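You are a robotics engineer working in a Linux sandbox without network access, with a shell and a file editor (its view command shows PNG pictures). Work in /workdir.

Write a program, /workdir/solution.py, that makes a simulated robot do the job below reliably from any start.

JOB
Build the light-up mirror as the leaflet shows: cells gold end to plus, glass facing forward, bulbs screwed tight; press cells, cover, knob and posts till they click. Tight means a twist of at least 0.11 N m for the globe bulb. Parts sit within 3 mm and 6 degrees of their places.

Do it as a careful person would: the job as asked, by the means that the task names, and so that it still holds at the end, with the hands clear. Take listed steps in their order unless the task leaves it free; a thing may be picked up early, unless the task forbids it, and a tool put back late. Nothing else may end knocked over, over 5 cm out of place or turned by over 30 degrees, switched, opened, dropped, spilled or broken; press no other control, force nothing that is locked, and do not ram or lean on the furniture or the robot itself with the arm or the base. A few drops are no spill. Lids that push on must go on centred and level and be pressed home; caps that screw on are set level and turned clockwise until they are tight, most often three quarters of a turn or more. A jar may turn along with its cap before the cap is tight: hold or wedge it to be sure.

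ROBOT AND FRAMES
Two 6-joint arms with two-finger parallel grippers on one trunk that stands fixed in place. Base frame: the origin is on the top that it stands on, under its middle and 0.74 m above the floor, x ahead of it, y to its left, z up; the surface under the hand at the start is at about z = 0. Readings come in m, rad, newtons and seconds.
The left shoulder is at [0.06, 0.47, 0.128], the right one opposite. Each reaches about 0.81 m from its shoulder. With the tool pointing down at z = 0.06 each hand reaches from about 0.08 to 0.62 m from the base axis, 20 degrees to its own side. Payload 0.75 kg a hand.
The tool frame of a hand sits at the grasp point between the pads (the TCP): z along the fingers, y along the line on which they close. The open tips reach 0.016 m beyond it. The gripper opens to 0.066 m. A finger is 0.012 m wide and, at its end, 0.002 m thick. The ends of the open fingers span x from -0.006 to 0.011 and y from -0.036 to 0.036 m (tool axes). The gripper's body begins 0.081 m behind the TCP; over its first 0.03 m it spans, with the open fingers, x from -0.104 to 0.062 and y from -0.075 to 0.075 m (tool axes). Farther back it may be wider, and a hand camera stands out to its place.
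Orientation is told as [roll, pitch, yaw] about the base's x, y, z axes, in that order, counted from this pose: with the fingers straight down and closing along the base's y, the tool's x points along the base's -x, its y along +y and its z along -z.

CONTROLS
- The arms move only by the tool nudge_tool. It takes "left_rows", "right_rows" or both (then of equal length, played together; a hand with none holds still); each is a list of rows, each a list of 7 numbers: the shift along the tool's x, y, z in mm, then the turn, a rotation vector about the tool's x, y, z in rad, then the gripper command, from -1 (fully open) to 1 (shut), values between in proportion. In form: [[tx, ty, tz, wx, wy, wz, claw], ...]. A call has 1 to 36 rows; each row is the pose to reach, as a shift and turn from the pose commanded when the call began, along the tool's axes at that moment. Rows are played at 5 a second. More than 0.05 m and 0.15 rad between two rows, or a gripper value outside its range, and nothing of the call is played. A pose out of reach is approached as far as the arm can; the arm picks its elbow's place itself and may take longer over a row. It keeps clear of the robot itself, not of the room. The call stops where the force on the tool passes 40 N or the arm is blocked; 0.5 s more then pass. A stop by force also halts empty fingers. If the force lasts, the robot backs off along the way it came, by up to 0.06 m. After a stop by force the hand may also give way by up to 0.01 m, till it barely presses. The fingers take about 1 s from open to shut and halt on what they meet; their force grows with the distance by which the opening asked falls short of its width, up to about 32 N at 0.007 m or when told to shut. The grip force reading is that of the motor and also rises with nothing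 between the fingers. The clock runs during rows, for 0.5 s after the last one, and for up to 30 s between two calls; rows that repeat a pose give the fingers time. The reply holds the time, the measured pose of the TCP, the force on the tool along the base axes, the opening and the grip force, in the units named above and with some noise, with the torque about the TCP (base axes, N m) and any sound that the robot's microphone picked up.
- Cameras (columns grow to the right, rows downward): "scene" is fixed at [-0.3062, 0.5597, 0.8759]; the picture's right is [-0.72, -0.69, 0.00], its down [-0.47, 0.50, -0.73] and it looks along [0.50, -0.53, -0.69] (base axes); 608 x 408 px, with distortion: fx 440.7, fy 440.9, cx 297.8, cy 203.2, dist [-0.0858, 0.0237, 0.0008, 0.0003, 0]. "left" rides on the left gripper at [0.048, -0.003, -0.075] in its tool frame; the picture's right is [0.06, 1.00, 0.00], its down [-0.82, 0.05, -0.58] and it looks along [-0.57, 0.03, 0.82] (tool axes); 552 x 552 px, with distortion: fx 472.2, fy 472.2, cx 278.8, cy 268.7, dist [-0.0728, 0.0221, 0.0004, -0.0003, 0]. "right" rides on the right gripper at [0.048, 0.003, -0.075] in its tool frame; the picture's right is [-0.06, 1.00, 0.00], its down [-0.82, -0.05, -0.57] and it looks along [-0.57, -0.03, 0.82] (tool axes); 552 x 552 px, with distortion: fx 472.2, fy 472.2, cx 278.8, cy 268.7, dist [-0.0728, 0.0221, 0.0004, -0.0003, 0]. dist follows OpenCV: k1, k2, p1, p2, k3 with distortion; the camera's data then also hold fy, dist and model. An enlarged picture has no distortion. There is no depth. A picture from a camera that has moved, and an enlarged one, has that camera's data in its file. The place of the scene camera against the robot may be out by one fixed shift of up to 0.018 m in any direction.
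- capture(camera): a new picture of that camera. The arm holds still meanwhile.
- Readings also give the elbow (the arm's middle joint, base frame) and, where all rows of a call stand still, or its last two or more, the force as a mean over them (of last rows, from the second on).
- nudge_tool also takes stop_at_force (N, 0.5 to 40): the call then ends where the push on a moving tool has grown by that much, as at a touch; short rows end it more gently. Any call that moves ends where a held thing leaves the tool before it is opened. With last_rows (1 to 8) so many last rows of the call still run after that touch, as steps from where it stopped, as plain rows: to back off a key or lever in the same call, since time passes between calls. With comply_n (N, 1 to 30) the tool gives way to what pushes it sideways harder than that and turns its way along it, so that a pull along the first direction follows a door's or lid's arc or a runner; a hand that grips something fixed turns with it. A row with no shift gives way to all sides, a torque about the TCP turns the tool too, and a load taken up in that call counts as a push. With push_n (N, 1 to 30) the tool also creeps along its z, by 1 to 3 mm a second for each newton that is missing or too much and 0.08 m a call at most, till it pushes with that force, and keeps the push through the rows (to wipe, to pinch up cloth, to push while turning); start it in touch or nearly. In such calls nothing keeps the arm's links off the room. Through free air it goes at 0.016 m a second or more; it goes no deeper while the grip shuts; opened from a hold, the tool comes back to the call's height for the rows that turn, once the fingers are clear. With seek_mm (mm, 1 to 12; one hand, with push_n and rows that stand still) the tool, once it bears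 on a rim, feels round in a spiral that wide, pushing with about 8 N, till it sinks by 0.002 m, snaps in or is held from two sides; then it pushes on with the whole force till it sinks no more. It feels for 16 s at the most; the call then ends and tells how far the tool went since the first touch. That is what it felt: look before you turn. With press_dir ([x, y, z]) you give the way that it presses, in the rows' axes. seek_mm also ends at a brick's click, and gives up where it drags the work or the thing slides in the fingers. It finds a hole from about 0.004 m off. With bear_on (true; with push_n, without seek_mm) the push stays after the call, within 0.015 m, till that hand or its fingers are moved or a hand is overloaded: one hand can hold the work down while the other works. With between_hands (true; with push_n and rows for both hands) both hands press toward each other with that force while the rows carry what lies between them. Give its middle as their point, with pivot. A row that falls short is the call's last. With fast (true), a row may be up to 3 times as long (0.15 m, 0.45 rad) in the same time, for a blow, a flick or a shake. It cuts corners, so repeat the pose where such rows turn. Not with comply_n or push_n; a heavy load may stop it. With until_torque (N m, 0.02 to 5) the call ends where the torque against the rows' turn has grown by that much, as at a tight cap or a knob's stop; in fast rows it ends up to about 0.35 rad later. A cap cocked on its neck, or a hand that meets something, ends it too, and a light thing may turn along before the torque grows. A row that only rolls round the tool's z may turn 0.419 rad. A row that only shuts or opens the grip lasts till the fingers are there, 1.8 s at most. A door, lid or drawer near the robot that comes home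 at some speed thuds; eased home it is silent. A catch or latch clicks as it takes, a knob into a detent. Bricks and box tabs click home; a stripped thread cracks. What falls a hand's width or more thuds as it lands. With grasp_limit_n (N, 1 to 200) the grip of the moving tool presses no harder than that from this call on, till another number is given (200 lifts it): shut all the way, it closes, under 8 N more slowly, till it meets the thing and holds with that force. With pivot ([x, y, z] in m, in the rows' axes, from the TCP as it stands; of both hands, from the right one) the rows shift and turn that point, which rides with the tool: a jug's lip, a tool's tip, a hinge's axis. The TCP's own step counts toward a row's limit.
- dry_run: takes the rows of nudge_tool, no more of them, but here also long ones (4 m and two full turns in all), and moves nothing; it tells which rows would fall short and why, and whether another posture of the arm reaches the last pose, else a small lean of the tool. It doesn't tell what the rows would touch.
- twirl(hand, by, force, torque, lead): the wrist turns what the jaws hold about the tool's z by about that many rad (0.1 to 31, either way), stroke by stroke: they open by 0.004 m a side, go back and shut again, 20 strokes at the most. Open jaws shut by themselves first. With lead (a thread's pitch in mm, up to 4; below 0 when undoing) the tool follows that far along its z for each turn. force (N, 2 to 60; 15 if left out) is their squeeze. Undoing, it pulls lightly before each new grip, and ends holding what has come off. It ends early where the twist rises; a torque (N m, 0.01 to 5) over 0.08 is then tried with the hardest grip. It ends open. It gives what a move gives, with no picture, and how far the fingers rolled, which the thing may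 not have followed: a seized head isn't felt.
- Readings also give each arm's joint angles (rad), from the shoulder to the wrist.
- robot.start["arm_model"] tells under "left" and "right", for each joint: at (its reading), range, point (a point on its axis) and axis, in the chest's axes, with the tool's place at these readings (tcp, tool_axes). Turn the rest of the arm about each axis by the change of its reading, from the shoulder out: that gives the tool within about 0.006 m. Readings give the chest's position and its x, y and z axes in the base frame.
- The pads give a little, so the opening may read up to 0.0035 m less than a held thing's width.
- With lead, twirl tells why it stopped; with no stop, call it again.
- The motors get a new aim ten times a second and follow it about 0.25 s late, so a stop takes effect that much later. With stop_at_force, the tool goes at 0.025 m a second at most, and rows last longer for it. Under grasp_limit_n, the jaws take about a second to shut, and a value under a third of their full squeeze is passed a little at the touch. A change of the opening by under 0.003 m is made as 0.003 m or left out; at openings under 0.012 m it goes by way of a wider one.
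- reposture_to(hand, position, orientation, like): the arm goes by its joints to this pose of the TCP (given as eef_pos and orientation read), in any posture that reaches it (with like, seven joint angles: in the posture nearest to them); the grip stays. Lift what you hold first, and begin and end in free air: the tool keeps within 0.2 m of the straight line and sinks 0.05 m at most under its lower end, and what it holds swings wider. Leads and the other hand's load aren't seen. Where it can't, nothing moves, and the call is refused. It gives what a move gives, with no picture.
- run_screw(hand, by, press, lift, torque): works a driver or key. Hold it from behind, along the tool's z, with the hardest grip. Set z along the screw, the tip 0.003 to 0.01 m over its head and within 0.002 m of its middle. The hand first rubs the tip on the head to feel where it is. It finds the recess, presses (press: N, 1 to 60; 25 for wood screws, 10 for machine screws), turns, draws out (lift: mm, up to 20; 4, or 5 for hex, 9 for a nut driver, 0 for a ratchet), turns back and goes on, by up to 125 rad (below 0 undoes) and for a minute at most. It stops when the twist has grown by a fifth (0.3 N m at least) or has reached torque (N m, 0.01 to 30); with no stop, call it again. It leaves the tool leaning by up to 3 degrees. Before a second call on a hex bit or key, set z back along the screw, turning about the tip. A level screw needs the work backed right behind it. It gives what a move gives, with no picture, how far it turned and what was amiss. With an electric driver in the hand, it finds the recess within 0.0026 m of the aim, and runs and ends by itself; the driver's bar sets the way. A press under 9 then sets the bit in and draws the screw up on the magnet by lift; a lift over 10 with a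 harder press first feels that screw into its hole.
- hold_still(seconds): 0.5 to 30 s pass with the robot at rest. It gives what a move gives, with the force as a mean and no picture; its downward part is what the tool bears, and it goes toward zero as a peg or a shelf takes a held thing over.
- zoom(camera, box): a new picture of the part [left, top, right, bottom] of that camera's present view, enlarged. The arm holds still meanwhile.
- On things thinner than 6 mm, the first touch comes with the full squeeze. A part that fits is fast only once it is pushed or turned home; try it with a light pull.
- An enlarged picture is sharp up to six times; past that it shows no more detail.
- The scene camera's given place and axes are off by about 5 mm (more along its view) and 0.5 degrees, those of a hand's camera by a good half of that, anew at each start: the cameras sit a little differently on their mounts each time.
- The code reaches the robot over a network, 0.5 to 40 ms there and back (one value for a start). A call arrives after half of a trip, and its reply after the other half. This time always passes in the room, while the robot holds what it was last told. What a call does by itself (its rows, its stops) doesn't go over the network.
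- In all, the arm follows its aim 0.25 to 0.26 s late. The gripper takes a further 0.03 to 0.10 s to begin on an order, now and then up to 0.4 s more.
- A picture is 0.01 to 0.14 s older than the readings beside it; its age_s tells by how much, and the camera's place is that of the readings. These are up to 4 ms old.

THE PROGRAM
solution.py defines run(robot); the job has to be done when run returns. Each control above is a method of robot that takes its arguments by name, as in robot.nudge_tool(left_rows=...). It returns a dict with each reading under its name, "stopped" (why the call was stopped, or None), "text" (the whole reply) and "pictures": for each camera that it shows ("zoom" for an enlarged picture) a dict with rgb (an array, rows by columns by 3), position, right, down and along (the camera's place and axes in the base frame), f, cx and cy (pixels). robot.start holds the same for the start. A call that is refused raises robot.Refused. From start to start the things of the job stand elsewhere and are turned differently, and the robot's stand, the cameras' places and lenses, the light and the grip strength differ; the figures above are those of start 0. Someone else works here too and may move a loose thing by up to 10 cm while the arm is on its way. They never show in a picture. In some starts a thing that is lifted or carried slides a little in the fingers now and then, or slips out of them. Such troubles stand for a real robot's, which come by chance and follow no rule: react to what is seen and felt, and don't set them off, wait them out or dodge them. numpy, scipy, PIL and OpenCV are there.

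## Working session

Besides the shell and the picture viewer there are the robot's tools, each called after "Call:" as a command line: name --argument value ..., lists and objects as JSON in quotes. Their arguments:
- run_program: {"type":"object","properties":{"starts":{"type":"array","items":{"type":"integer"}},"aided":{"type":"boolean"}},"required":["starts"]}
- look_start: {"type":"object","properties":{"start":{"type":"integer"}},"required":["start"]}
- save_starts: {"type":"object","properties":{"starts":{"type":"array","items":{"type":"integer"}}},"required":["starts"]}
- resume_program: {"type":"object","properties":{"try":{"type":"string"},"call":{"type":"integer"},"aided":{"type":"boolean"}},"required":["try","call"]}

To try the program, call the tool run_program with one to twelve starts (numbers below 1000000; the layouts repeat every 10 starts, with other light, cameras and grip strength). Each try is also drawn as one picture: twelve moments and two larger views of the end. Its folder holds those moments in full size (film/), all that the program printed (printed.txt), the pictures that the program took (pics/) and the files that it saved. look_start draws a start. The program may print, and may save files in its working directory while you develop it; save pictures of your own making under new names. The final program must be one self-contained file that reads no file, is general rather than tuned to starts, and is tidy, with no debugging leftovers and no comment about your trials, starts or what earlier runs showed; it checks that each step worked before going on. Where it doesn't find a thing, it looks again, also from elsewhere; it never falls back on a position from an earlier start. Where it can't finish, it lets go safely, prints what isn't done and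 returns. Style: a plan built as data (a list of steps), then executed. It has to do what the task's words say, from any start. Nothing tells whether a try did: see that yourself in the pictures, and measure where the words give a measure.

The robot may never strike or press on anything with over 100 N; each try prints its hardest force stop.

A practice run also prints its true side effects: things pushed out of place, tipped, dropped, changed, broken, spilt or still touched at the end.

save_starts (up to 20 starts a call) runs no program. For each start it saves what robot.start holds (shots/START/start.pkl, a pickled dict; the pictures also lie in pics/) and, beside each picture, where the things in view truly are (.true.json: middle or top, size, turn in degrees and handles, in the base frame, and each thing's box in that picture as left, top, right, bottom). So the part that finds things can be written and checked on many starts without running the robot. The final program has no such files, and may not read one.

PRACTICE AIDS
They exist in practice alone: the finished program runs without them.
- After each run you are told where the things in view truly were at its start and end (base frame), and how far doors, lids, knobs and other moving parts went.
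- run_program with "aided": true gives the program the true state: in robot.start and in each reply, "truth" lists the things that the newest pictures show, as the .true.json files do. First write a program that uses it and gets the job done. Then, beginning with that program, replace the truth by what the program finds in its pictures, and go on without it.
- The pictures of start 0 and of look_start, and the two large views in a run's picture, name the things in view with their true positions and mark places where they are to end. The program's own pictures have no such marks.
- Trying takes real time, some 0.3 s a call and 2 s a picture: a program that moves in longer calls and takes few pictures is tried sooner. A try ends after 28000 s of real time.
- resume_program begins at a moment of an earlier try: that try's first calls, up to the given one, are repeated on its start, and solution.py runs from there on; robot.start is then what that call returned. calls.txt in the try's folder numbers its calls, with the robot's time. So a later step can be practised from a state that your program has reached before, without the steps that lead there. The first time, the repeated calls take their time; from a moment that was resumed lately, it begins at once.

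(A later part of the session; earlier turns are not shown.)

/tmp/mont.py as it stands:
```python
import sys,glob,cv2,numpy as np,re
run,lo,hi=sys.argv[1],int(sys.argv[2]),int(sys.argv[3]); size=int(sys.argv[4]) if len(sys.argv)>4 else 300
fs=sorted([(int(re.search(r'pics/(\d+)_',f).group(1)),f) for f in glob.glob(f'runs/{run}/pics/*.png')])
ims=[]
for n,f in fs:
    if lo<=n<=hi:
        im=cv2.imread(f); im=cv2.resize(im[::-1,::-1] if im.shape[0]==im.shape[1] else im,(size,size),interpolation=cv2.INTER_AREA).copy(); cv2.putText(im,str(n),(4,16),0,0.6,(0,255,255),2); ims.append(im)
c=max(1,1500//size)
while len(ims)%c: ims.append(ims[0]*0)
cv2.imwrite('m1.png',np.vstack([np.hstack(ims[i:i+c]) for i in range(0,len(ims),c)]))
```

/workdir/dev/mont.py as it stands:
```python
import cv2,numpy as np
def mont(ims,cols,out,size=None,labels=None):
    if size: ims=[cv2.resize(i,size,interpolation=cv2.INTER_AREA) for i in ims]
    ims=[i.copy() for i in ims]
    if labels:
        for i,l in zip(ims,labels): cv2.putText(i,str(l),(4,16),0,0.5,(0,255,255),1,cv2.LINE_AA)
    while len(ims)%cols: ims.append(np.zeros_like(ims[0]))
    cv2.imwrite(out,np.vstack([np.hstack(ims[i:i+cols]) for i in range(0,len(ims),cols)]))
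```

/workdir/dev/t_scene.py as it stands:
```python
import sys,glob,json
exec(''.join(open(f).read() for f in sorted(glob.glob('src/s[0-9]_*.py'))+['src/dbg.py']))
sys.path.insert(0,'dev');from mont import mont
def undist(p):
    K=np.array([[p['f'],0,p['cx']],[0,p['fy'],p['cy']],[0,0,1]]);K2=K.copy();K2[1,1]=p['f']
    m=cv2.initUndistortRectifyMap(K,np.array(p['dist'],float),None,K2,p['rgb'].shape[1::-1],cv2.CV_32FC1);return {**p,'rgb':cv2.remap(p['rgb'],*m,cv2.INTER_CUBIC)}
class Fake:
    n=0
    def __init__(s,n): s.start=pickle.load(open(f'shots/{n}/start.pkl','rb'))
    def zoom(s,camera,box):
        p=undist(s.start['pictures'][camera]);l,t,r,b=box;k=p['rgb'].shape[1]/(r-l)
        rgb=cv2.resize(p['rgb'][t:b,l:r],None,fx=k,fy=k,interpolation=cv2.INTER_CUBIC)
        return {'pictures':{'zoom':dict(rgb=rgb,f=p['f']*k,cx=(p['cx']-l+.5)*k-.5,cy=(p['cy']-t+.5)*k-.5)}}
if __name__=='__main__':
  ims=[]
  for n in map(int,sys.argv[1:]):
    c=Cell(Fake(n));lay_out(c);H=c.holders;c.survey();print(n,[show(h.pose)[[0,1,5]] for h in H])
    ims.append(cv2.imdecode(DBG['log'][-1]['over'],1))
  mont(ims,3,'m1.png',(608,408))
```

```bash
cd /workdir; sh_(){ echo "=== $1"; awk -v a="^== $2 " -v b="^== $3 " '$0~a{f=1} $0~b{f=0} f' runs/033_start$1/dbg.txt | grep -v "^  #\|steady\|^  File\|^    \|Traceback\|^$\|down\|hover\|run_path\|fetch miss\|^hunt " | sed 's/  */ /g' | cut -c1-170 | head -$4; }; sh_ 70 8 12 70; sh_ 73 8 12 50; sh_ 77 12 16 60
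```

```text
=== 70
== 8 bulb set call 726 1515.2
grasp right 26/26 3.86 51 [ 1. 1.8 42. -78.2 135.5 18.1] [-0. 93. 23.5 0. 0. 0. ]
at grasp [0.61 1. 0.8 ]
 ! 741 nudge_tool {'stopped': 'let fall'}
DROP 8 bulb 34.86
PRINT bulb: the right arm was stopped
== 8 bulb set call 741 1553.2
hunted bulb 0 0.77 [([ 211. , -190.5, 6.9, 13. , -14.3, 83.9]), ([ 218.1, -194.4, 7.2, 6.9, -16.5, 45. ]), ([ 218.4, -195.8, 7.3, 5.5, -15.7, 38.2])] 4
grasp right 8/26 6.32 51 [ -2. 0. 42. 175.4 -0. -40.5] [ -0. 93. 23.5 -0. 0. -90. ]
at grasp [-0.98 0.89 1.15]
held 29.8 [ 1.6 0.3 0.2 0.4 -1.9 0.1]
held 29.8 [ 1.6 0.4 0.1 0.5 -2.1 0.2]
held 29.8 [ 13.4 0.4 2.5 0.5 -18.2 0.1]
PRINT bulb: the right arm cannot reach
== 8 bulb set call 798 1734.2
held 29.8 [ 12.8 0.1 2.1 0.3 -17.9 0.2]
held 29.6 [ 12.7 -0.1 2.7 0.1 -17.9 0.2]
held 29.6 [ 12.5 -0.2 2.3 -0.1 -17.4 0.2]
held 29.6 [ 12.7 -0.3 2.2 -0.1 -17.3 0.2]
lowered [0.51 1.09 0.78]
 ! 835 nudge_tool {'heard': 'thud'}
left [-0. 0. 0. 0. 0. 0.]
PRINT bulb: it did not stay in its seat
== 8 bulb set call 840 1806.4
hunted bulb 0 0.54 [([253.7, 56.5, 12.8, -85.9, -65. , -77.1])] 5
hunted bulb 0 0.66 [([ 269.5, -203.7, 6.2, 1.8, -0.8, 130.1]), ([ 268.8, -204.1, 5.7, 2.7, -0.4, 163.6]), ([ 271.6, -203.5, 6.4, 0.5, -2.9, 21. ])] 6
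hunted bulb 0 0.61 [([179.7, -20.9, 33.4, -19.4, -70.2, -26.7]), ([181.5, -14.6, 29.5, -9.9, -63.8, -15.8]), ([117.3, 22.3, 33.9, 84.2, -30.7, 117.3])] 7
hunted bulb 0 0.52 [([ 279.9, -260.8, 15.5, 22.5, -35.2, 62.4]), ([ 268.7, -259.1, 14.1, 29.7, -29.2, 87.2]), ([ 267.7, -259.7, 11.9, 28.3, -28.1, 87.2])] 8
hunted bulb 0 0.68 [([180.5, -19.4, 33.7, -15.2, -68.9, -21.6]), ([180.5, -23.4, 36. , -23.4, -74.9, -29.2]), ([180.2, -23.8, 38. , -24.7, -78.1, -29. ])] 9
hunted bulb 0 0.6 [([ 112.1, 366. , 1.7, -80.7, -23.7, -127.2])] 10
hunted bulb 0 0.49 [([112. , 359.2, 20.3, -42.3, -68.3, -53.3])] 11
hunted bulb 0 0.58 [([ 262.3, -283.4, 8.5, 11.4, -1.7, 162.9]), ([ 263. , -282.9, 8.6, 9.8, -2.5, 151.1]), ([ 263.1, -281.2, 9.1, 10.6, -3.8, 140. ])] 12
hunted bulb 0 0.52 [([ 78.3, -344.1, 3.8, 101.8, -20.1, 125.3])] 13
PRINT bulb: no grasp is within reach
== 8 bulb set call 1059 2739.4
PRINT bulb: no grasp is within reach
== 8 bulb set call 1063 2753.2
PRINT bulb: no grasp is within reach
PRINT LOST the bulb cannot be fitted
=== 73
== 8 bulb set call 828 1971.9
grasp right 26/26 4.08 51 [ 1. 1.8 42. -78.2 135.5 18.1] [ 0. 93. 23.5 0. 0. 0. ]
PRINT bulb: it is not as it was
== 8 bulb set call 833 1989.6
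grasp right 26/26 3.97 51 [ 1. 1.8 42. -78.2 135.5 18.1] [ 0. 93. 23.5 0. 0. 0. ]
at grasp [-0.03 0.63 -1. ]
 ! 853 nudge_tool {'stopped': 'let fall'}
DROP 8 bulb 26.25
PRINT bulb: the right arm was stopped
== 8 bulb set call 853 2035.6
hunted bulb 0 0.71 [([ 225.7, -209.5, 6.8, 8. , -15.7, 53.8]), ([ 223.6, -211.9, 6.5, 6.4, -11.5, 58.1]), ([ 222.5, -210.3, 6.7, 8.1, -12.1, 67.1])] 7
hunted bulb 0 0.73 [([ 227.5, -215.6, 6.5, 2.7, -13. , 23.4]), ([ 224.6, -208.4, 7.3, 9.5, -15.6, 62.4]), ([ 222.3, -206.4, 8.1, 12.4, -16.3, 73.8])] 8
grasp right 12/25 5.53 51 [ 2.5 0. 39.9 0. -155. 0. ] [ 0. 93. 23.5 -0. -0. -90. ]
at grasp [ 1.67 0.82 -0.43]
held 29.5 [ 1. 0.1 -1.4 0. -0.1 -0. ]
held 29.5 [ 1. 0. -1.2 0. -0.2 -0. ]
held 29.5 [ 3.1 -1.2 -1.4 -1.6 -2.4 -0.9]
held 29.5 [ 3.2 -1.3 -1.5 -1.7 -2.8 -0.9]
held 29.2 [ 2.8 -1.2 -1.4 -1.7 -2.3 -1. ]
lowered [ 0.01 -1.12 5.84]
held 29.2 [ 9. -1.4 -0.9 -1.8 -9. -0.9]
PRINT bulb: the right arm cannot reach
== 8 bulb set call 955 2344.5
held 29.2 [ 7.9 -1.4 -0.5 -1.8 -9.6 -0.9]
held 29.2 [ 9.7 -0.9 -0.3 -1.3 -12.3 -0.9]
held 29.2 [ 9.5 -0.3 -0.5 -0.3 -12.2 -0.9]
held 29.2 [ 9.1 -0.1 -0.7 -0.1 -11.3 -0.9]
lowered [0.63 1.1 0.52]
left [-0. 0. 0. 0. 0. 0.]
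PRINT bulb: it did not stay in its seat
== 8 bulb set call 991 2407.9
hunted bulb 0 0.54 [([210.2, 106. , 183.6, 63.5, -7.1, 155.6]), ([225.3, 88.9, 181.6, -10.9, -10.2, -93.4]), ([ 224. , 102. , 196.7, -14.6, -9.8, -111.2])] 9
hunted bulb 0 0.56 [([214.6, 104.9, 185. , 51.1, -16.1, 137.2]), ([215.3, 106.6, 166.9, 18.1, -8.9, 126.8]), ([216.7, 106.5, 166.5, 15.2, -8.8, 119.3])] 10
hunted bulb 0 0.4 [([ 168.4, -212.1, 12.8, 17.2, -13.1, 104.2])] 11
hunted bulb 0 0.5 [([ 212.5, -286.6, 8.9, 12.5, -14.4, 81. ]), ([ 210.7, -301.3, 6.6, -2.1, -2.9, -72. ]), ([ 215.7, -285.2, 9.7, 12.7, -18.3, 68.6])] 12
hunted bulb 0 0.55 [([ 13.7, -46.7, -4. , 7. , -35.3, 21.8]), ([ -14.4, -45. , 20.6, -105. , -2.3, -143.7])] 13
hunted bulb 0 0.45 [([ 181.8, 344.3, 21.7, -128.6, -18.1, -109.1]), ([ 246.8, 347.4, 24.1, -10.9, -107.2, -8. ]), ([ 246.3, 347.9, 25.5, -10.4, -108.4, -7.4])] 14
hunted bulb 0 0.52 [([ 19.6, 347. , 4.8, -105.1, -10.4, -134.6])] 15
hunted bulb 0 0.54 [([ 269.7, -305.9, 5.8, -4. , -0.7, -160. ]), ([ 270. , -305.9, 5.6, -4.1, -0.6, -163.8]), ([ 271. , -305.9, 6.4, -1.6, -1. , -117.1])] 16
hunted bulb 0 0.55 [([ -46.9, -415.3, 3.8, -61.9, -25.5, -123.2]), ([ -47.4, -413.6, 1.5, -57.3, -21.8, -128.3]), ([ -14.2, -409.4, 6.4, 28.8, -62.4, 43.7])] 17
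PRINT LOST the bulb is not to be seen
=== 77
== 12 bulb set call 924 2147.9
grasp right 15/15 3.66 51 [ 1.3 2.2 40.3 83.3 -144.3 11. ] [ 0. -31. 23.5 0. 0. 0. ]
at grasp [ 0.58 -0.48 0.61]
 ! 938 nudge_tool {'stopped': 'let fall'}
DROP 12 bulb 25.6
PRINT bulb: the right arm was stopped
== 12 bulb set call 938 2178.3
hunted bulb 0 0.79 [([ 278.2, -204.2, 11.9, 23.8, -23.7, 88.1]), ([ 278.5, -202.3, 13.2, 26.1, -26.3, 86.8]), ([ 274.2, -212.4, 8.2, 17.7, -12.6, 108.1])] 7
grasp right 4/26 3.77 51 [ -2. 0. 42. 175.4 0. -40.5] [ 0. -31. 23.5 0. -0. 30. ]
at grasp [-1.42 1.04 0.26]
held 29.5 [ 0.7 -0.5 -0.9 -0.9 -0.1 0.1]
held 29.5 [-1.1 -0.1 -0.5 -0.4 3.1 0.5]
held 29.5 [-0.8 0.1 -0.5 -0.1 3. 0.6]
held 29.5 [-1.2 0.1 -0.6 -0.1 3.5 0.7]
held 29.5 [-1.4 0.1 -0.7 -0.1 3.6 0.7]
lowered [2.19 0.74 0.43]
left [ 0. -0. 0. 0. 0. 0.]
PRINT bulb: it did not stay in its seat
== 12 bulb set call 1021 2371.5
hunted bulb 0 0.68 [([204.9, 21.7, 158.3, 23.9, -2.5, 166.2])] 8
hunted bulb 0 0.56 [([350.5, 188.3, 24.1, 49.8, -47.7, 82.4]), ([342.7, 184.1, 4.1, 32.5, -23.2, 105.3])] 9
hunted bulb 0 0.55 [([ 44.6, 14.9, 3.9, -28.2, -61.3, -43.8]), ([ -5.5, 52.3, -0.3, 68.1, -15.9, 139.8]), ([ 36.8, 30. , 6. , -18.5, -53.2, -35.3]), ([ 21.4, 39.8, -3.1, 
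hunted bulb 0 0.59 [([ 265.2, -303. , 6.3, 4.3, -1.2, 149.2]), ([ 264.8, -305.9, 6.9, -5.2, -0.9, -159.9]), ([ 264.5, -304.3, 6.1, 5.5, -0.4, 171.7])] 11
hunted bulb 0 0.53 [([ 35.3, -32.9, 43. , 42.1, -75.2, 47.5]), ([ 35.9, -33.2, 47.1, 46.2, -87.5, 41.6])] 12
hunted bulb 0 0.56 [([ 95.2, 362.2, 8.8, -94. , -25.9, -121.5]), ([ 95.1, 362.8, 10.4, -96. , -26.1, -120.6]), ([ 93.1, 359.4, 4.4, -94.4, -25.9, -121.3])] 13
hunted bulb 0 0.53 [([ 90.3, 360.1, -0.9, -87.9, -15.8, -136.3]), ([ 137.3, 401.3, 35.5, 61.6, -109.6, 34. ])] 14
hunted bulb 0 0.57 [([ 265.9, -295. , 8.5, 12.3, -10.1, 100.6]), ([ 264.9, -295.5, 8.1, 12.7, -9.2, 107.7]), ([ 268.6, -304. , 5.6, 0.8, -2.9, 28.9])] 15
hunted bulb 0 0.5 [([ 217.2, -292.4, 8.9, 4. , -15.5, 29. ]), ([ 215.7, -296.1, 9. , 2.1, -12.7, 18.7]), ([ 215.3, -293.7, 9.4, 3.9, -13.1, 32.7])] 16
grasp left 2/18 3.98 51 [ -2.2 0. 41.7 177.8 -0. -28.2] [ 0. -31. 23.5 0. 0. 0. ]
at grasp [ 0.88 0.07 -1.2 ]
held 29.3 [ 2. 0.2 -1.7 0.3 0.5 0.1]
held 29.3 [ 2.4 0.4 -1.8 0.5 -0.1 0.2]
held 29.3 [ 2.4 0.4 -2. 0.5 -0. 0.2]
held 29.3 [ 2.4 0.4 -1.7 0.5 0. 0.2]
held 29.0 [ 3.5 0.4 -2.2 0.5 -0.4 0.3]
lowered [-0.24 2.18 0.23]
left [ 0. -0. -0. 0. 0. 0.]
PRINT bulb: it did not stay in its seat
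== 12 bulb set call 1282 3334.2
hunted bulb 0 0.6 [([353.2, 187.8, 23.9, 39. , -57.5, 60.2])] 17
hunted bulb 0 0.54 [([ 336.3, 153.9, 17.9, -51.9, -7.1, -156.7])] 18
hunted bulb 0 0.55 [([ 42.4, 34.9, 16.9, -24.6, -53. , -45.5]), ([ 37.4, 39.2, 8.8, -19. , -39.2, -49.5]), ([ 36.4, 39.1, 5.5, -17.3, -35. , -50.7])] 19
hunted bulb 0 0.58 [([ 260. , -284.8, 11.9, 30. , -20.4, 108.3]), ([ 270.1, -292.8, 7.7, 11.3, -14. , 77.2]), ([ 266.7, -296.4, 7. , 9.9, -8.3, 99.9])] 20
hunted bulb 0 0.55 [([-62.9, -58.9, 9.2, -80.6, -57.9, -84.2]), ([ -67.6, -42.1, -1.5, -56.7, -7.5, -155.7]), ([ -64.3, -63.6, 9.3, -65.5, -33.5, -111.7])] 21
hunted bulb 0 0.54 [([ 101.7, 371. , 19.8, -78.8, -21. , -131.3]), ([ 100. , 371. , 21.2, -85.7, -20.9, -130.1]), ([154.4, 359. , 2.7, -23.5, -56.7, -40.7])] 22
hunted bulb 0 0.53 [([ 92. , 361.4, 2.1, -86.7, -16. , -136.3]), ([ 93.5, 361.5, -3. , -77.8, -15.2, -139.7])] 23
hunted bulb 0 0.56 [([ 264.7, -296. , 7.2, 13.2, -8.8, 111.7]), ([ 265.7, -296.5, 6.4, 12.2, -8.6, 109. ]), ([ 261. , -298. , 9.4, 16.8, -7.3, 132. ])] 24
hunted bulb 0 0.51 [([ 231.2, -307.9, 11.3, -6.7, -33.2, -22. ]), ([ 230.4, -308. , 12.1, -6.7, -32.3, -22.8]), ([ 234.3, -301. , 12.2, -1.4, -35.7, -4.2])] 25
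PRINT LOST the bulb is not to be seen
```

```bash
cd /workdir; cat dev/see.py; awk '/^== 8 bulb/{f=1} /^== 12 /{f=0} f' runs/033_start70/dbg.txt | grep "^  #\|held\|hover\|lowered\|hunted" | sed 's/  */ /g' | sed 's/\(plinth\|bulb t\|frame \|cell\|cover\|knob\|post\|mirror\|magnif\):[^ ]* *//g' | cut -c1-130 | sed -n 1,62p
```

```text
import sys, pickle, cv2, numpy as np
sys.path.insert(0,'/workdir/dev')
from mont import mont
def load(run):
    import glob
    d=glob.glob(f'/workdir/runs/{run}*')[0] if '/' not in run else run
    return {e['n']:e for e in pickle.load(open(d+'/log.pkl','rb'))}
def img(e,raw=False):
    if raw:
        im=cv2.imdecode(e['raw'],1)[...,::-1]
        return im.copy() if e['cam']=='scene' else im[::-1,::-1].copy()
    return cv2.imdecode(e['over'],1)
if __name__=='__main__':
    L=load(sys.argv[1]); ims=[];labs=[]
    cols=int(sys.argv[2]); size=int(sys.argv[3])
    for a in sys.argv[4:]:
        raw=a.endswith('r'); n=int(a.rstrip('r'))
        im=img(L[n],raw); h,w=im.shape[:2]; s=size/max(h,w)
        im=cv2.resize(im,None,fx=s,fy=s,interpolation=cv2.INTER_AREA if s<1 else cv2.INTER_CUBIC)
        o=np.zeros((size,size,3),np.uint8); o[:im.shape[0],:im.shape[1]]=im[:size,:size]
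        cv2.putText(o,a,(4,16),0,0.55,(0,255,255),2); ims.append(o)
    while len(ims)%cols: ims.append(np.zeros_like(ims[0]))
    cv2.imwrite('/workdir/m1.png',np.vstack([np.hstack(ims[i:i+cols]) for i in range(0,len(ims),cols)]))
 #186 r bulb:217/1.00/0.89 bulb:284/0.88/1.00 rail:139/0.98/1.00
 #187 r bulb:381/0.95/0.68 bulb:164/0.84/1.00 
 #188 r bulb:140/1.00/1.00 bulb:134/1.00/1.00 bulb:151/1.00/1.00 rail:585/0.74/1.00
 #189 r bulb:131/0.91/0.79 bulb:109/0.86/1.00 bulb:108/0.86/1.00 rail:303/0.82/1.00
 #190 r bulb:145/0.90/0.89 bulb:125/0.77/1.00 bulb:107/0.85/1.00 rail:495/0.74/1.00 
 #191 s bulb:98/0.90/0.62 bulb:21/0.51/1.00! bulb:89/0.77/1.00 rail:499/0.79/0.97 
 #192 r bulb:246/1.00/1.00 bulb:226/0.92/1.00 bulb:239/0.96/1.00 
 #193 r bulb:63/0.95/1.00 bulb:138/0.98/1.00 bulb:131/0.93/1.00
 #194 r bulb:177/0.98/1.00 bulb:218/0.96/0.89 bulb:260/1.00/1.00 
 #195 r bulb:115/0.90/1.00 bulb:177/0.92/1.00 bulb:117/0.92/1.00 
hunted bulb 0 0.77 [([ 211. , -190.5, 6.9, 13. , -14.3, 83.9]), ([ 218.1, -194.4, 7.2, 6.9, -16.5, 45. ]), ([ 218.4, -195.8, 7.3, 
 #196 r bulb:429/0.76/0.66 bulb:231/0.96/1.00 bulb:197/0.85/0.94 bulb:121/0.91/1.00
 #197 r bulb:500/0.74/0.65 bulb:239/0.80/1.00 bulb:162/0.96/1.00
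 #198 r bulb:569/0.75/0.75 bulb:188/0.87/1.00 bulb:165/0.93/1.00
held 29.8 [ 1.6 0.3 0.2 0.4 -1.9 0.1]
 #199 r bulb:570/0.60/0.89 rail:559/0.96/1.00 
held 29.8 [ 1.6 0.4 0.1 0.5 -2.1 0.2]
 #200 s bulb:103/0.50/1.00 rail:1414/0.88/0.94 
 #201 l bulb:218/0.62/1.00 rail:1121/0.81/1.00
 #202 l acquire bulb 0.84 3s bulb:215/0.84/1.00
held 29.8 [ 13.4 0.4 2.5 0.5 -18.2 0.1]
 #203 l bulb:445/0.93/1.00 rail:1569/0.84/1.00
 #204 l bulb:124/0.83/1.00 bulb:63/0.73/1.00 bulb:18/0.66/1.00! rail:748/0.71/1.00
 #205 r bulb:474/0.93/0.70 rail:698/0.98/1.00 
held 29.8 [ 12.8 0.1 2.1 0.3 -17.9 0.2]
 #206 s bulb:93/0.85/1.00 rail:1594/0.88/0.94 
 #207 l bulb:237/0.79/0.98 bulb:36/0.86/1.00! rail:1120/0.77/0.81
held 29.6 [ 12.7 -0.1 2.7 0.1 -17.9 0.2]
 #208 l bulb:412/0.98/1.00 bulb:89/0.94/1.00 rail:2523/0.82/0.94
 #209 l bulb:204/0.79/1.00 rail:1133/0.80/1.00
held 29.6 [ 12.5 -0.2 2.3 -0.1 -17.4 0.2]
 #210 l bulb:435/0.85/1.00 rail:1703/0.84/1.00
 #211 l bulb:425/0.87/1.00 rail:1973/0.92/1.00
hover [ 0.25 -0.36 10.09]
 #212 l bulb:191/0.95/1.00 rail:1044/0.86/0.95
held 29.6 [ 12.7 -0.3 2.2 -0.1 -17.3 0.2]
lowered [0.51 1.09 0.78]
 #213 r bulb:474/0.20/0.00! rail:344/0.79/1.00 
 #214 l bulb:562/0.30/1.00! rail:1754/0.98/1.00
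 #215 l bulb:195/0.26/0.89! rail:787/0.95/1.00 
 #216 l bulb:195/0.33/0.06! bulb:27/0.64/1.00! bulb:67/0.89/0.80 bulb:59/0.63/1.00 rail:1165/0.83/0.78
 #217 l bulb:165/0.26/0.67! bulb:57/0.38/1.00! bulb:13/0.73/1.00! bulb:10/0.77/1.00! rail:1035/0.83/0.96
 #218 s bulb:130/0.16/1.00! rail:1409/0.79/0.95 
 #219 l rail:1356/0.73/1.00
 #220 l rail:1703/0.79/1.00 
 #221 l bulb:70/0.63/1.00 rail:1116/0.88/0.99 
 #222 s bulb:37/1.00/0.44! bulb:102/0.90/1.00 rail:1334/0.77/0.96 
 #223 l 
 #224 l rail:235/0.92/1.00
 #225 l rail:135/1.00/1.00
 #226 l bulb:24/0.95/1.00! bulb:97/0.85/1.00 bulb:27/0.90/1.00! 
hunted bulb 0 0.54 [([253.7, 56.5, 12.8, -85.9, -65. , -77.1])] 5
 #227 l rail:39/1.00/1.00! 
 #228 l rail:311/0.90/1.00 
 #229 l bulb:69/0.88/0.82 bulb:55/0.72/1.00 rail:406/0.83/1.00 
 #230 s bulb:67/1.00/1.00 rail:1427/0.80/0.95 
 #231 r bulb:134/1.00/1.00 bulb:135/0.91/1.00 bulb:183/1.00/1.00 
 #232 r bulb:249/0.98/0.72 bulb:63/0.91/1.00 
 #233 r bulb:150/1.00/1.00 bulb:107/0.91/1.00 bulb:185/0.90/1.00
 #234 r bulb:134/0.84/0.93 bulb:48/0.95/1.00 bulb:173/0.89/0.89 rail:87/1.00/1.00
hunted bulb 0 0.66 [([ 269.5, -203.7, 6.2, 1.8, -0.8, 130.1]), ([ 268.8, -204.1, 5.7, 2.7, -0.4, 163.6]), ([ 271.6, -203.5, 6.4, 0
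 #235 l rail:101/1.00/1.00 
```

```bash
cd /workdir; python dev/see.py 033_start70 5 300 192 193 194 195 196 198 201 203 207 208 210 211 212 214 216
```

```text
(no output)
```

View /workdir/m1.png

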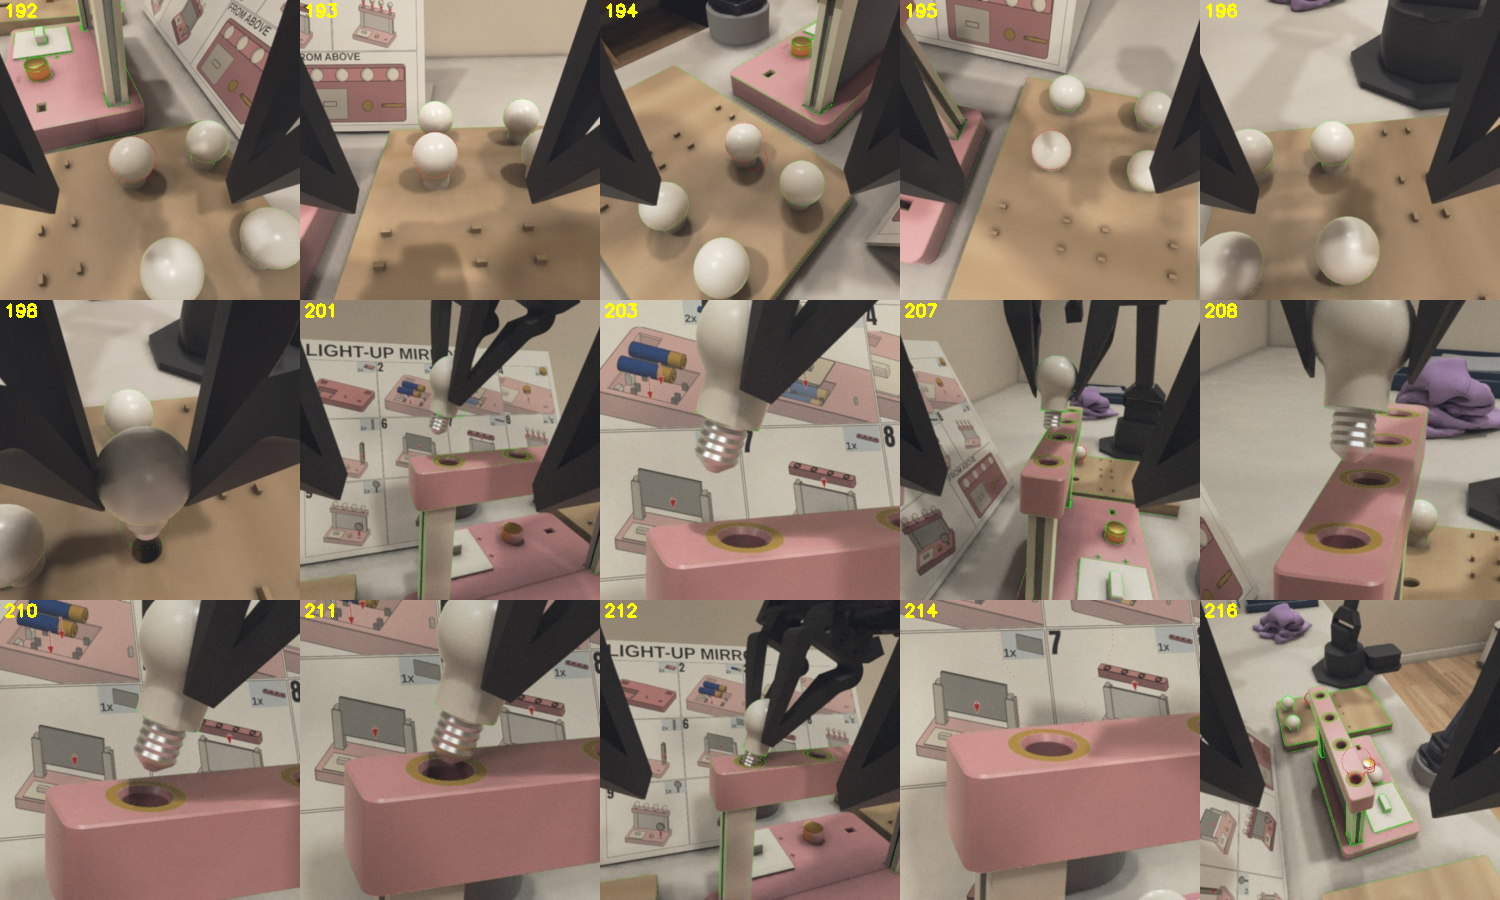

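```bash
cd /workdir; export OMP_NUM_THREADS=1 OPENBLAS_NUM_THREADS=1; cat dev/hunts.py; cat dev/t_hunt.py; cat dev/t_case.py
```

```text
"""hunts.py RUN : each hunt's result against the truth"""
import sys,pickle,glob,numpy as np,re
NM=dict(cell='blue cell',cover='battery cover',knob='dimmer knob',post='grooved post',rail='bulb rail',bulb='globe bulb',magnifier='round magn',mirror='mirror panel')
MID=dict(cell=0.8,cover=11,knob=8,post=77.5,rail=15,bulb=30,magnifier=49,mirror=60)
for d in sorted(glob.glob(f'runs/{sys.argv[1]}*')):
    try: H=pickle.load(open(d+'/hunts.pkl','rb'))
    except Exception: continue
    M=[l.split()[3] for l in open(d+'/dbg.txt') if l.startswith('hunted')]
    for i,h in enumerate(H):
        P=h['pose']; c=P[:3,3]+P[:3,1 if h['name']=='cell' else 2]*MID[h['name']]
        T=[t for v in h['views'][::-1] for t in v['truth'] or [] if NM[h['name']] in t['name']]
        t=min(T,key=lambda t:np.linalg.norm(np.array(t['centre'])*1000-c),default=None)
        ax=P[:3,1] if h['name']=='cell' else P[:3,2]
        print(d[-2:],i,h['tag'],M[i],'belief',c.round().astype(int),'ax',ax.round(2),'| truth',t and ((np.array(t['centre'])*1000).round().astype(int).tolist(),t['yaw'],t['tilt']),'err %.1f'%np.linalg.norm(np.array(t['centre'])*1000-c) if t else '')
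"""t_hunt.py RUN:K:HUNT .. : replays a hunt from its saved views"""
exec(open('dev/t_case.py').read().rsplit("if __name__",1)[0])
NM=dict(cell='blue cell',cover='battery cover',knob='dimmer knob',post='grooved post',rail='bulb rail',bulb='globe bulb',magnifier='round magn',mirror='mirror panel')
def view(v):
    p=Picture(SimpleNamespace(pose=v['pose']),dict(rgb=cv2.imdecode(v['jpg'],1),f=v['f'],cx=v['cx'],cy=v['cy']))
    return p,[(m,[Solid(c,o) for c,o in S]) for m,S in v['bodies']],v['blots']
def replay(spec):
    cell,f,h=load(spec); part=f.part; part.known=False
    for H,P in zip(cell.holders,h['holders']): H.hang(None,P,FLAT)
    hunt=Hunt(cell,part); V=[view(v) for v in h['views']]; n=int(np.argmax([v['pose'][2,3] for v in h['views']]))+1
    p=V[n-1][0]; ray=p.camera.pose[:3,:3]@np.r_[(p.size/2-p.centre)/p.focal,1]; spot=p.camera.pose[:3,3]+ray*(25-p.camera.pose[2,3])/ray[2]
    t=time.time(); hunt.views=V[:n][-4:]; places=hunt.refine(hunt.scan(spot,170,5)+hunt.nests); first_=apply(places[0],part.shape.middle()); m1=hunt.match(places[0])
    hunt.views=V[-4:]; places=hunt.refine(places+hunt.scan(first_,24,3)+[x for x in hunt.nests if norm(x[:3,3]-first_)<80]); c=apply(places[0],part.shape.middle())
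    T=[t_ for v in h['views'][::-1] for t_ in v['truth'] or [] if NM[part.name] in t_['name']]; tr=min(T,key=lambda t:norm(np.array(t['centre'])*1000-c),default=None)
    _print(spec,part.name,spot.round(),'coarse',first_.round(),'%.2f'%m1,'fine',c.round(),places[0][:3,1 if part.name=='cell' else 2].round(2),'%.2f'%hunt.match(places[0]),'truth',tr and ((np.array(tr['centre'])*1000).round().tolist(),tr['yaw'],tr['tilt']),int(time.time()-t),'s',flush=True)
    return hunt,places,V
if __name__=='__main__':
    for spec in sys.argv[1:]: replay(spec)
"""t_case.py RUN:K:HUNT .. : the plan for a part where a hunt found it"""
exec(open('dev/t_scene.py').read().split("if __name__")[0])
def load(spec):
    run,k,i=spec.split(':'); k=int(k); d=glob.glob(f'runs/{run}*')[0]; S=pickle.load(open(d+'/states.pkl','rb'))[k]; h=pickle.load(open(d+'/hunts.pkl','rb'))[int(i)]
    st=dict(S['start']); st['pictures']={a:{**p,'rgb':np.zeros(p['rgb'],np.uint8)} for a,p in st['pictures'].items()}
    cell=Cell(SimpleNamespace(start=st)); lay_out(cell); F=_assign(cell); restore(cell,S); f=F[k]
    f.part.hang(cell.holder_under(apply(h['pose'],f.part.shape.middle())),h['pose'],FLAT); return cell,f,h
class Done(Exception): pass
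def plan(f):
    def fetch(way): raise Done(f'R{way.cost:.0f}')
    f.fetch=fetch; place=f.part.pose
    if (w:=f.way_to_seat(place)): return f'D{w.cost:.0f}'
    try:
        f.rearrange(); out='g' if f.best_way(place,[place],0) else ''
        c=min((s[0] for s in f.shoves()),default=np.inf); return out+(f'S{c:.0f}' if c<np.inf else 'NONE')
    except Done as e: return str(e)
if __name__=='__main__':
  for spec in sys.argv[1:]:
    cell,f,h=load(spec); t=time.time(); _print(spec,f.part.name,f.part.middle.round(),plan(f),int(time.time()-t),flush=True)
```

```bash
cd /workdir; export OMP_NUM_THREADS=1 OPENBLAS_NUM_THREADS=1; sed -i "s/Picture(SimpleNamespace(pose=v\['pose'\])/Picture(SimpleNamespace(pose=v['pose'],casts=[v.get('cast',np.zeros(2))])/" dev/t_hunt.py; python dev/hunts.py 033 | grep "bulb\|magn" | awk '$4>0.6' | cut -c1-150
```

```text
70 4 8bulb 0.77 belief [ 210 -200   36] ax [-0.03 -0.3   0.95] | truth ([211, -202, 35], -95.0, 0) err 2.6
70 6 8bulb 0.66 belief [ 270 -204   36] ax [ 0.02 -0.02  1.  ] | truth ([271, -204, 35], -90.0, 0) err 1.6
70 7 8bulb 0.61 belief [155  -6  43] ax [-0.82  0.49  0.31] | truth ([157, -7, 43], 76.0, 75) err 1.9
70 9 8bulb 0.68 belief [155  -8  44] ax [-0.85  0.39  0.34] | truth ([157, -7, 43], 76.0, 75) err 2.3
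70 14 12bulb 0.77 belief [ 269 -208   36] ax [0.05 0.04 1.  ] | truth ([270, -206, 35], -80.0, 0) err 2.6
70 15 16magnifier 0.85 belief [171 263  54] ax [0.01 0.02 1.  ] | truth ([169, 265, 55], -6.0, 0) err 3.0
71 9 16magnifier 0.94 belief [155 309  28] ax [0.82 0.57 0.03] | truth ([156, 309, 28], -56.0, 90) err 0.7
72 7 8bulb 0.7 belief [ 185 -230   35] ax [ 0.06 -0.96  0.26] | truth ([191, -232, 35], -6.0, 75) err 6.5
72 8 8bulb 0.7 belief [ 185 -230   35] ax [-0.   -0.95  0.3 ] | truth ([191, -232, 35], -6.0, 75) err 6.0
72 9 8bulb 0.7 belief [ 185 -230   35] ax [ 0.03 -0.95  0.31] | truth ([191, -232, 35], -6.0, 75) err 6.1
72 10 8bulb 0.7 belief [ 185 -230   35] ax [ 0.03 -0.96  0.29] | truth ([191, -232, 35], -6.0, 75) err 6.1
72 16 12bulb 0.77 belief [ 278 -232   36] ax [ 0.   -0.01  1.  ] | truth ([283, -234, 35], -79.0, 0) err 5.5
72 17 16magnifier 0.96 belief [179 270  28] ax [0.92 0.39 0.  ] | truth ([185, 269, 28], -67.0, 90) err 5.8
73 7 8bulb 0.71 belief [ 221 -217   36] ax [-0.17 -0.24  0.96] | truth ([221, -221, 35], -110.0, 0) err 4.5
73 8 8bulb 0.73 belief [ 221 -218   36] ax [-0.21 -0.09  0.97] | truth ([221, -221, 35], -110.0, 0) err 2.8
73 18 12bulb 0.78 belief [ 278 -227   36] ax [0.01 0.01 1.  ] | truth ([280, -229, 35], -90.0, 0) err 3.0
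73 19 16magnifier 0.83 belief [143 252  54] ax [-0.  0.  1.] | truth ([148, 252, 55], 2.0, 0) err 4.8
74 5 12bulb 0.79 belief [ 292 -232   36] ax [-0.01 -0.01  1.  ] | truth ([286, -233, 35], -90.0, 0) err 5.9
75 4 8bulb 0.75 belief [ 213 -223   36] ax [ 0.02 -0.    1.  ] | truth ([218, -224, 35], -85.0, 0) err 5.7
75 5 12bulb 0.79 belief [ 271 -220   36] ax [-0.01  0.01  1.  ] | truth ([275, -222, 35], -86.0, 0) err 4.6
75 6 16magnifier 0.84 belief [168 273  54] ax [ 0.02 -0.05  1.  ] | truth ([177, 273, 55], 19.0, 3) err 8.6
76 25 8bulb 0.75 belief [ 245 -192   39] ax [-0.29 -0.66  0.7 ] | truth ([226, -206, 35], -108.0, 0) err 24.0
76 26 8bulb 0.69 belief [234 104 194] ax [-0.   -0.97  0.24] | truth ([222, 99, 194], 128.0, 76) err 12.7
76 35 8bulb 0.67 belief [231  99 195] ax [ 0.01 -0.99  0.16] | truth ([218, 93, 194], 130.0, 76) err 14.1
76 36 8bulb 0.68 belief [231  98 194] ax [ 0.03 -0.98  0.22] | truth ([218, 93, 194], 130.0, 76) err 13.6
76 44 12bulb 0.78 belief [ 300 -204   36] ax [ 0. -0.  1.] | truth ([285, -212, 35], -75.0, 0) err 17.2
76 45 16magnifier 0.71 belief [157 217  54] ax [-0.04 -0.04  1.  ] | truth ([147, 213, 55], 15.0, 4) err 11.0
76 46 16magnifier 0.71 belief [157 218  54] ax [-0.03 -0.03  1.  ] | truth ([147, 213, 55], 15.0, 4) err 11.1
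76 49 16magnifier 0.71 belief [157 218  54] ax [-0.04 -0.05  1.  ] | truth ([147, 213, 55], 15.0, 4) err 11.3
76 50 16magnifier 0.72 belief [157 218  54] ax [-0.04 -0.06  1.  ] | truth ([147, 213, 55], 15.0, 4) err 11.0
76 51 16magnifier 0.74 belief [188 226  54] ax [ 0.02 -0.02  1.  ] | truth ([178, 221, 55], 14.0, 3) err 11.4
76 52 16magnifier 0.69 belief [167 212  53] ax [ 0.03 -0.03  1.  ] | truth ([157, 208, 55], 8.0, 3) err 11.0
76 53 16magnifier 0.71 belief [167 212  53] ax [-0.   -0.04  1.  ] | truth ([157, 208, 55], 8.0, 3) err 11.1
76 54 16magnifier 0.69 belief [167 212  54] ax [-0.   -0.03  1.  ] | truth ([157, 208, 55], 8.0, 3) err 11.0
76 56 16magnifier 0.71 belief [167 212  54] ax [-0.02 -0.01  1.  ] | truth ([157, 208, 55], 8.0, 3) err 11.1
76 57 16magnifier 0.67 belief [167 212  55] ax [ 0.01 -0.04  1.  ] | truth ([157, 208, 55], 8.0, 3) err 11.2
77 5 8bulb 0.7 belief [ 217 -212   36] ax [ 0.08 -0.45  0.89] | truth ([224, -219, 35], -84.0, 0) err 10.3
77 6 8bulb 0.75 belief [ 218 -216   36] ax [0.   0.05 1.  ] | truth ([224, -219, 35], -84.0, 0) err 6.4
77 7 12bulb 0.79 belief [ 278 -219   38] ax [ 0.   -0.5   0.86] | truth ([283, -228, 35], -112.0, 0) err 10.2
77 8 12bulb 0.68 belief [213  20 187] ax [ 0.28 -0.06  0.96] | truth ([230, 24, 194], -43.0, 73) err 18.7
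77 26 16magnifier 0.85 belief [169 265  54] ax [ 0.01 -0.03  1.  ] | truth ([174, 263, 55], 4.0, 3) err 5.5
```

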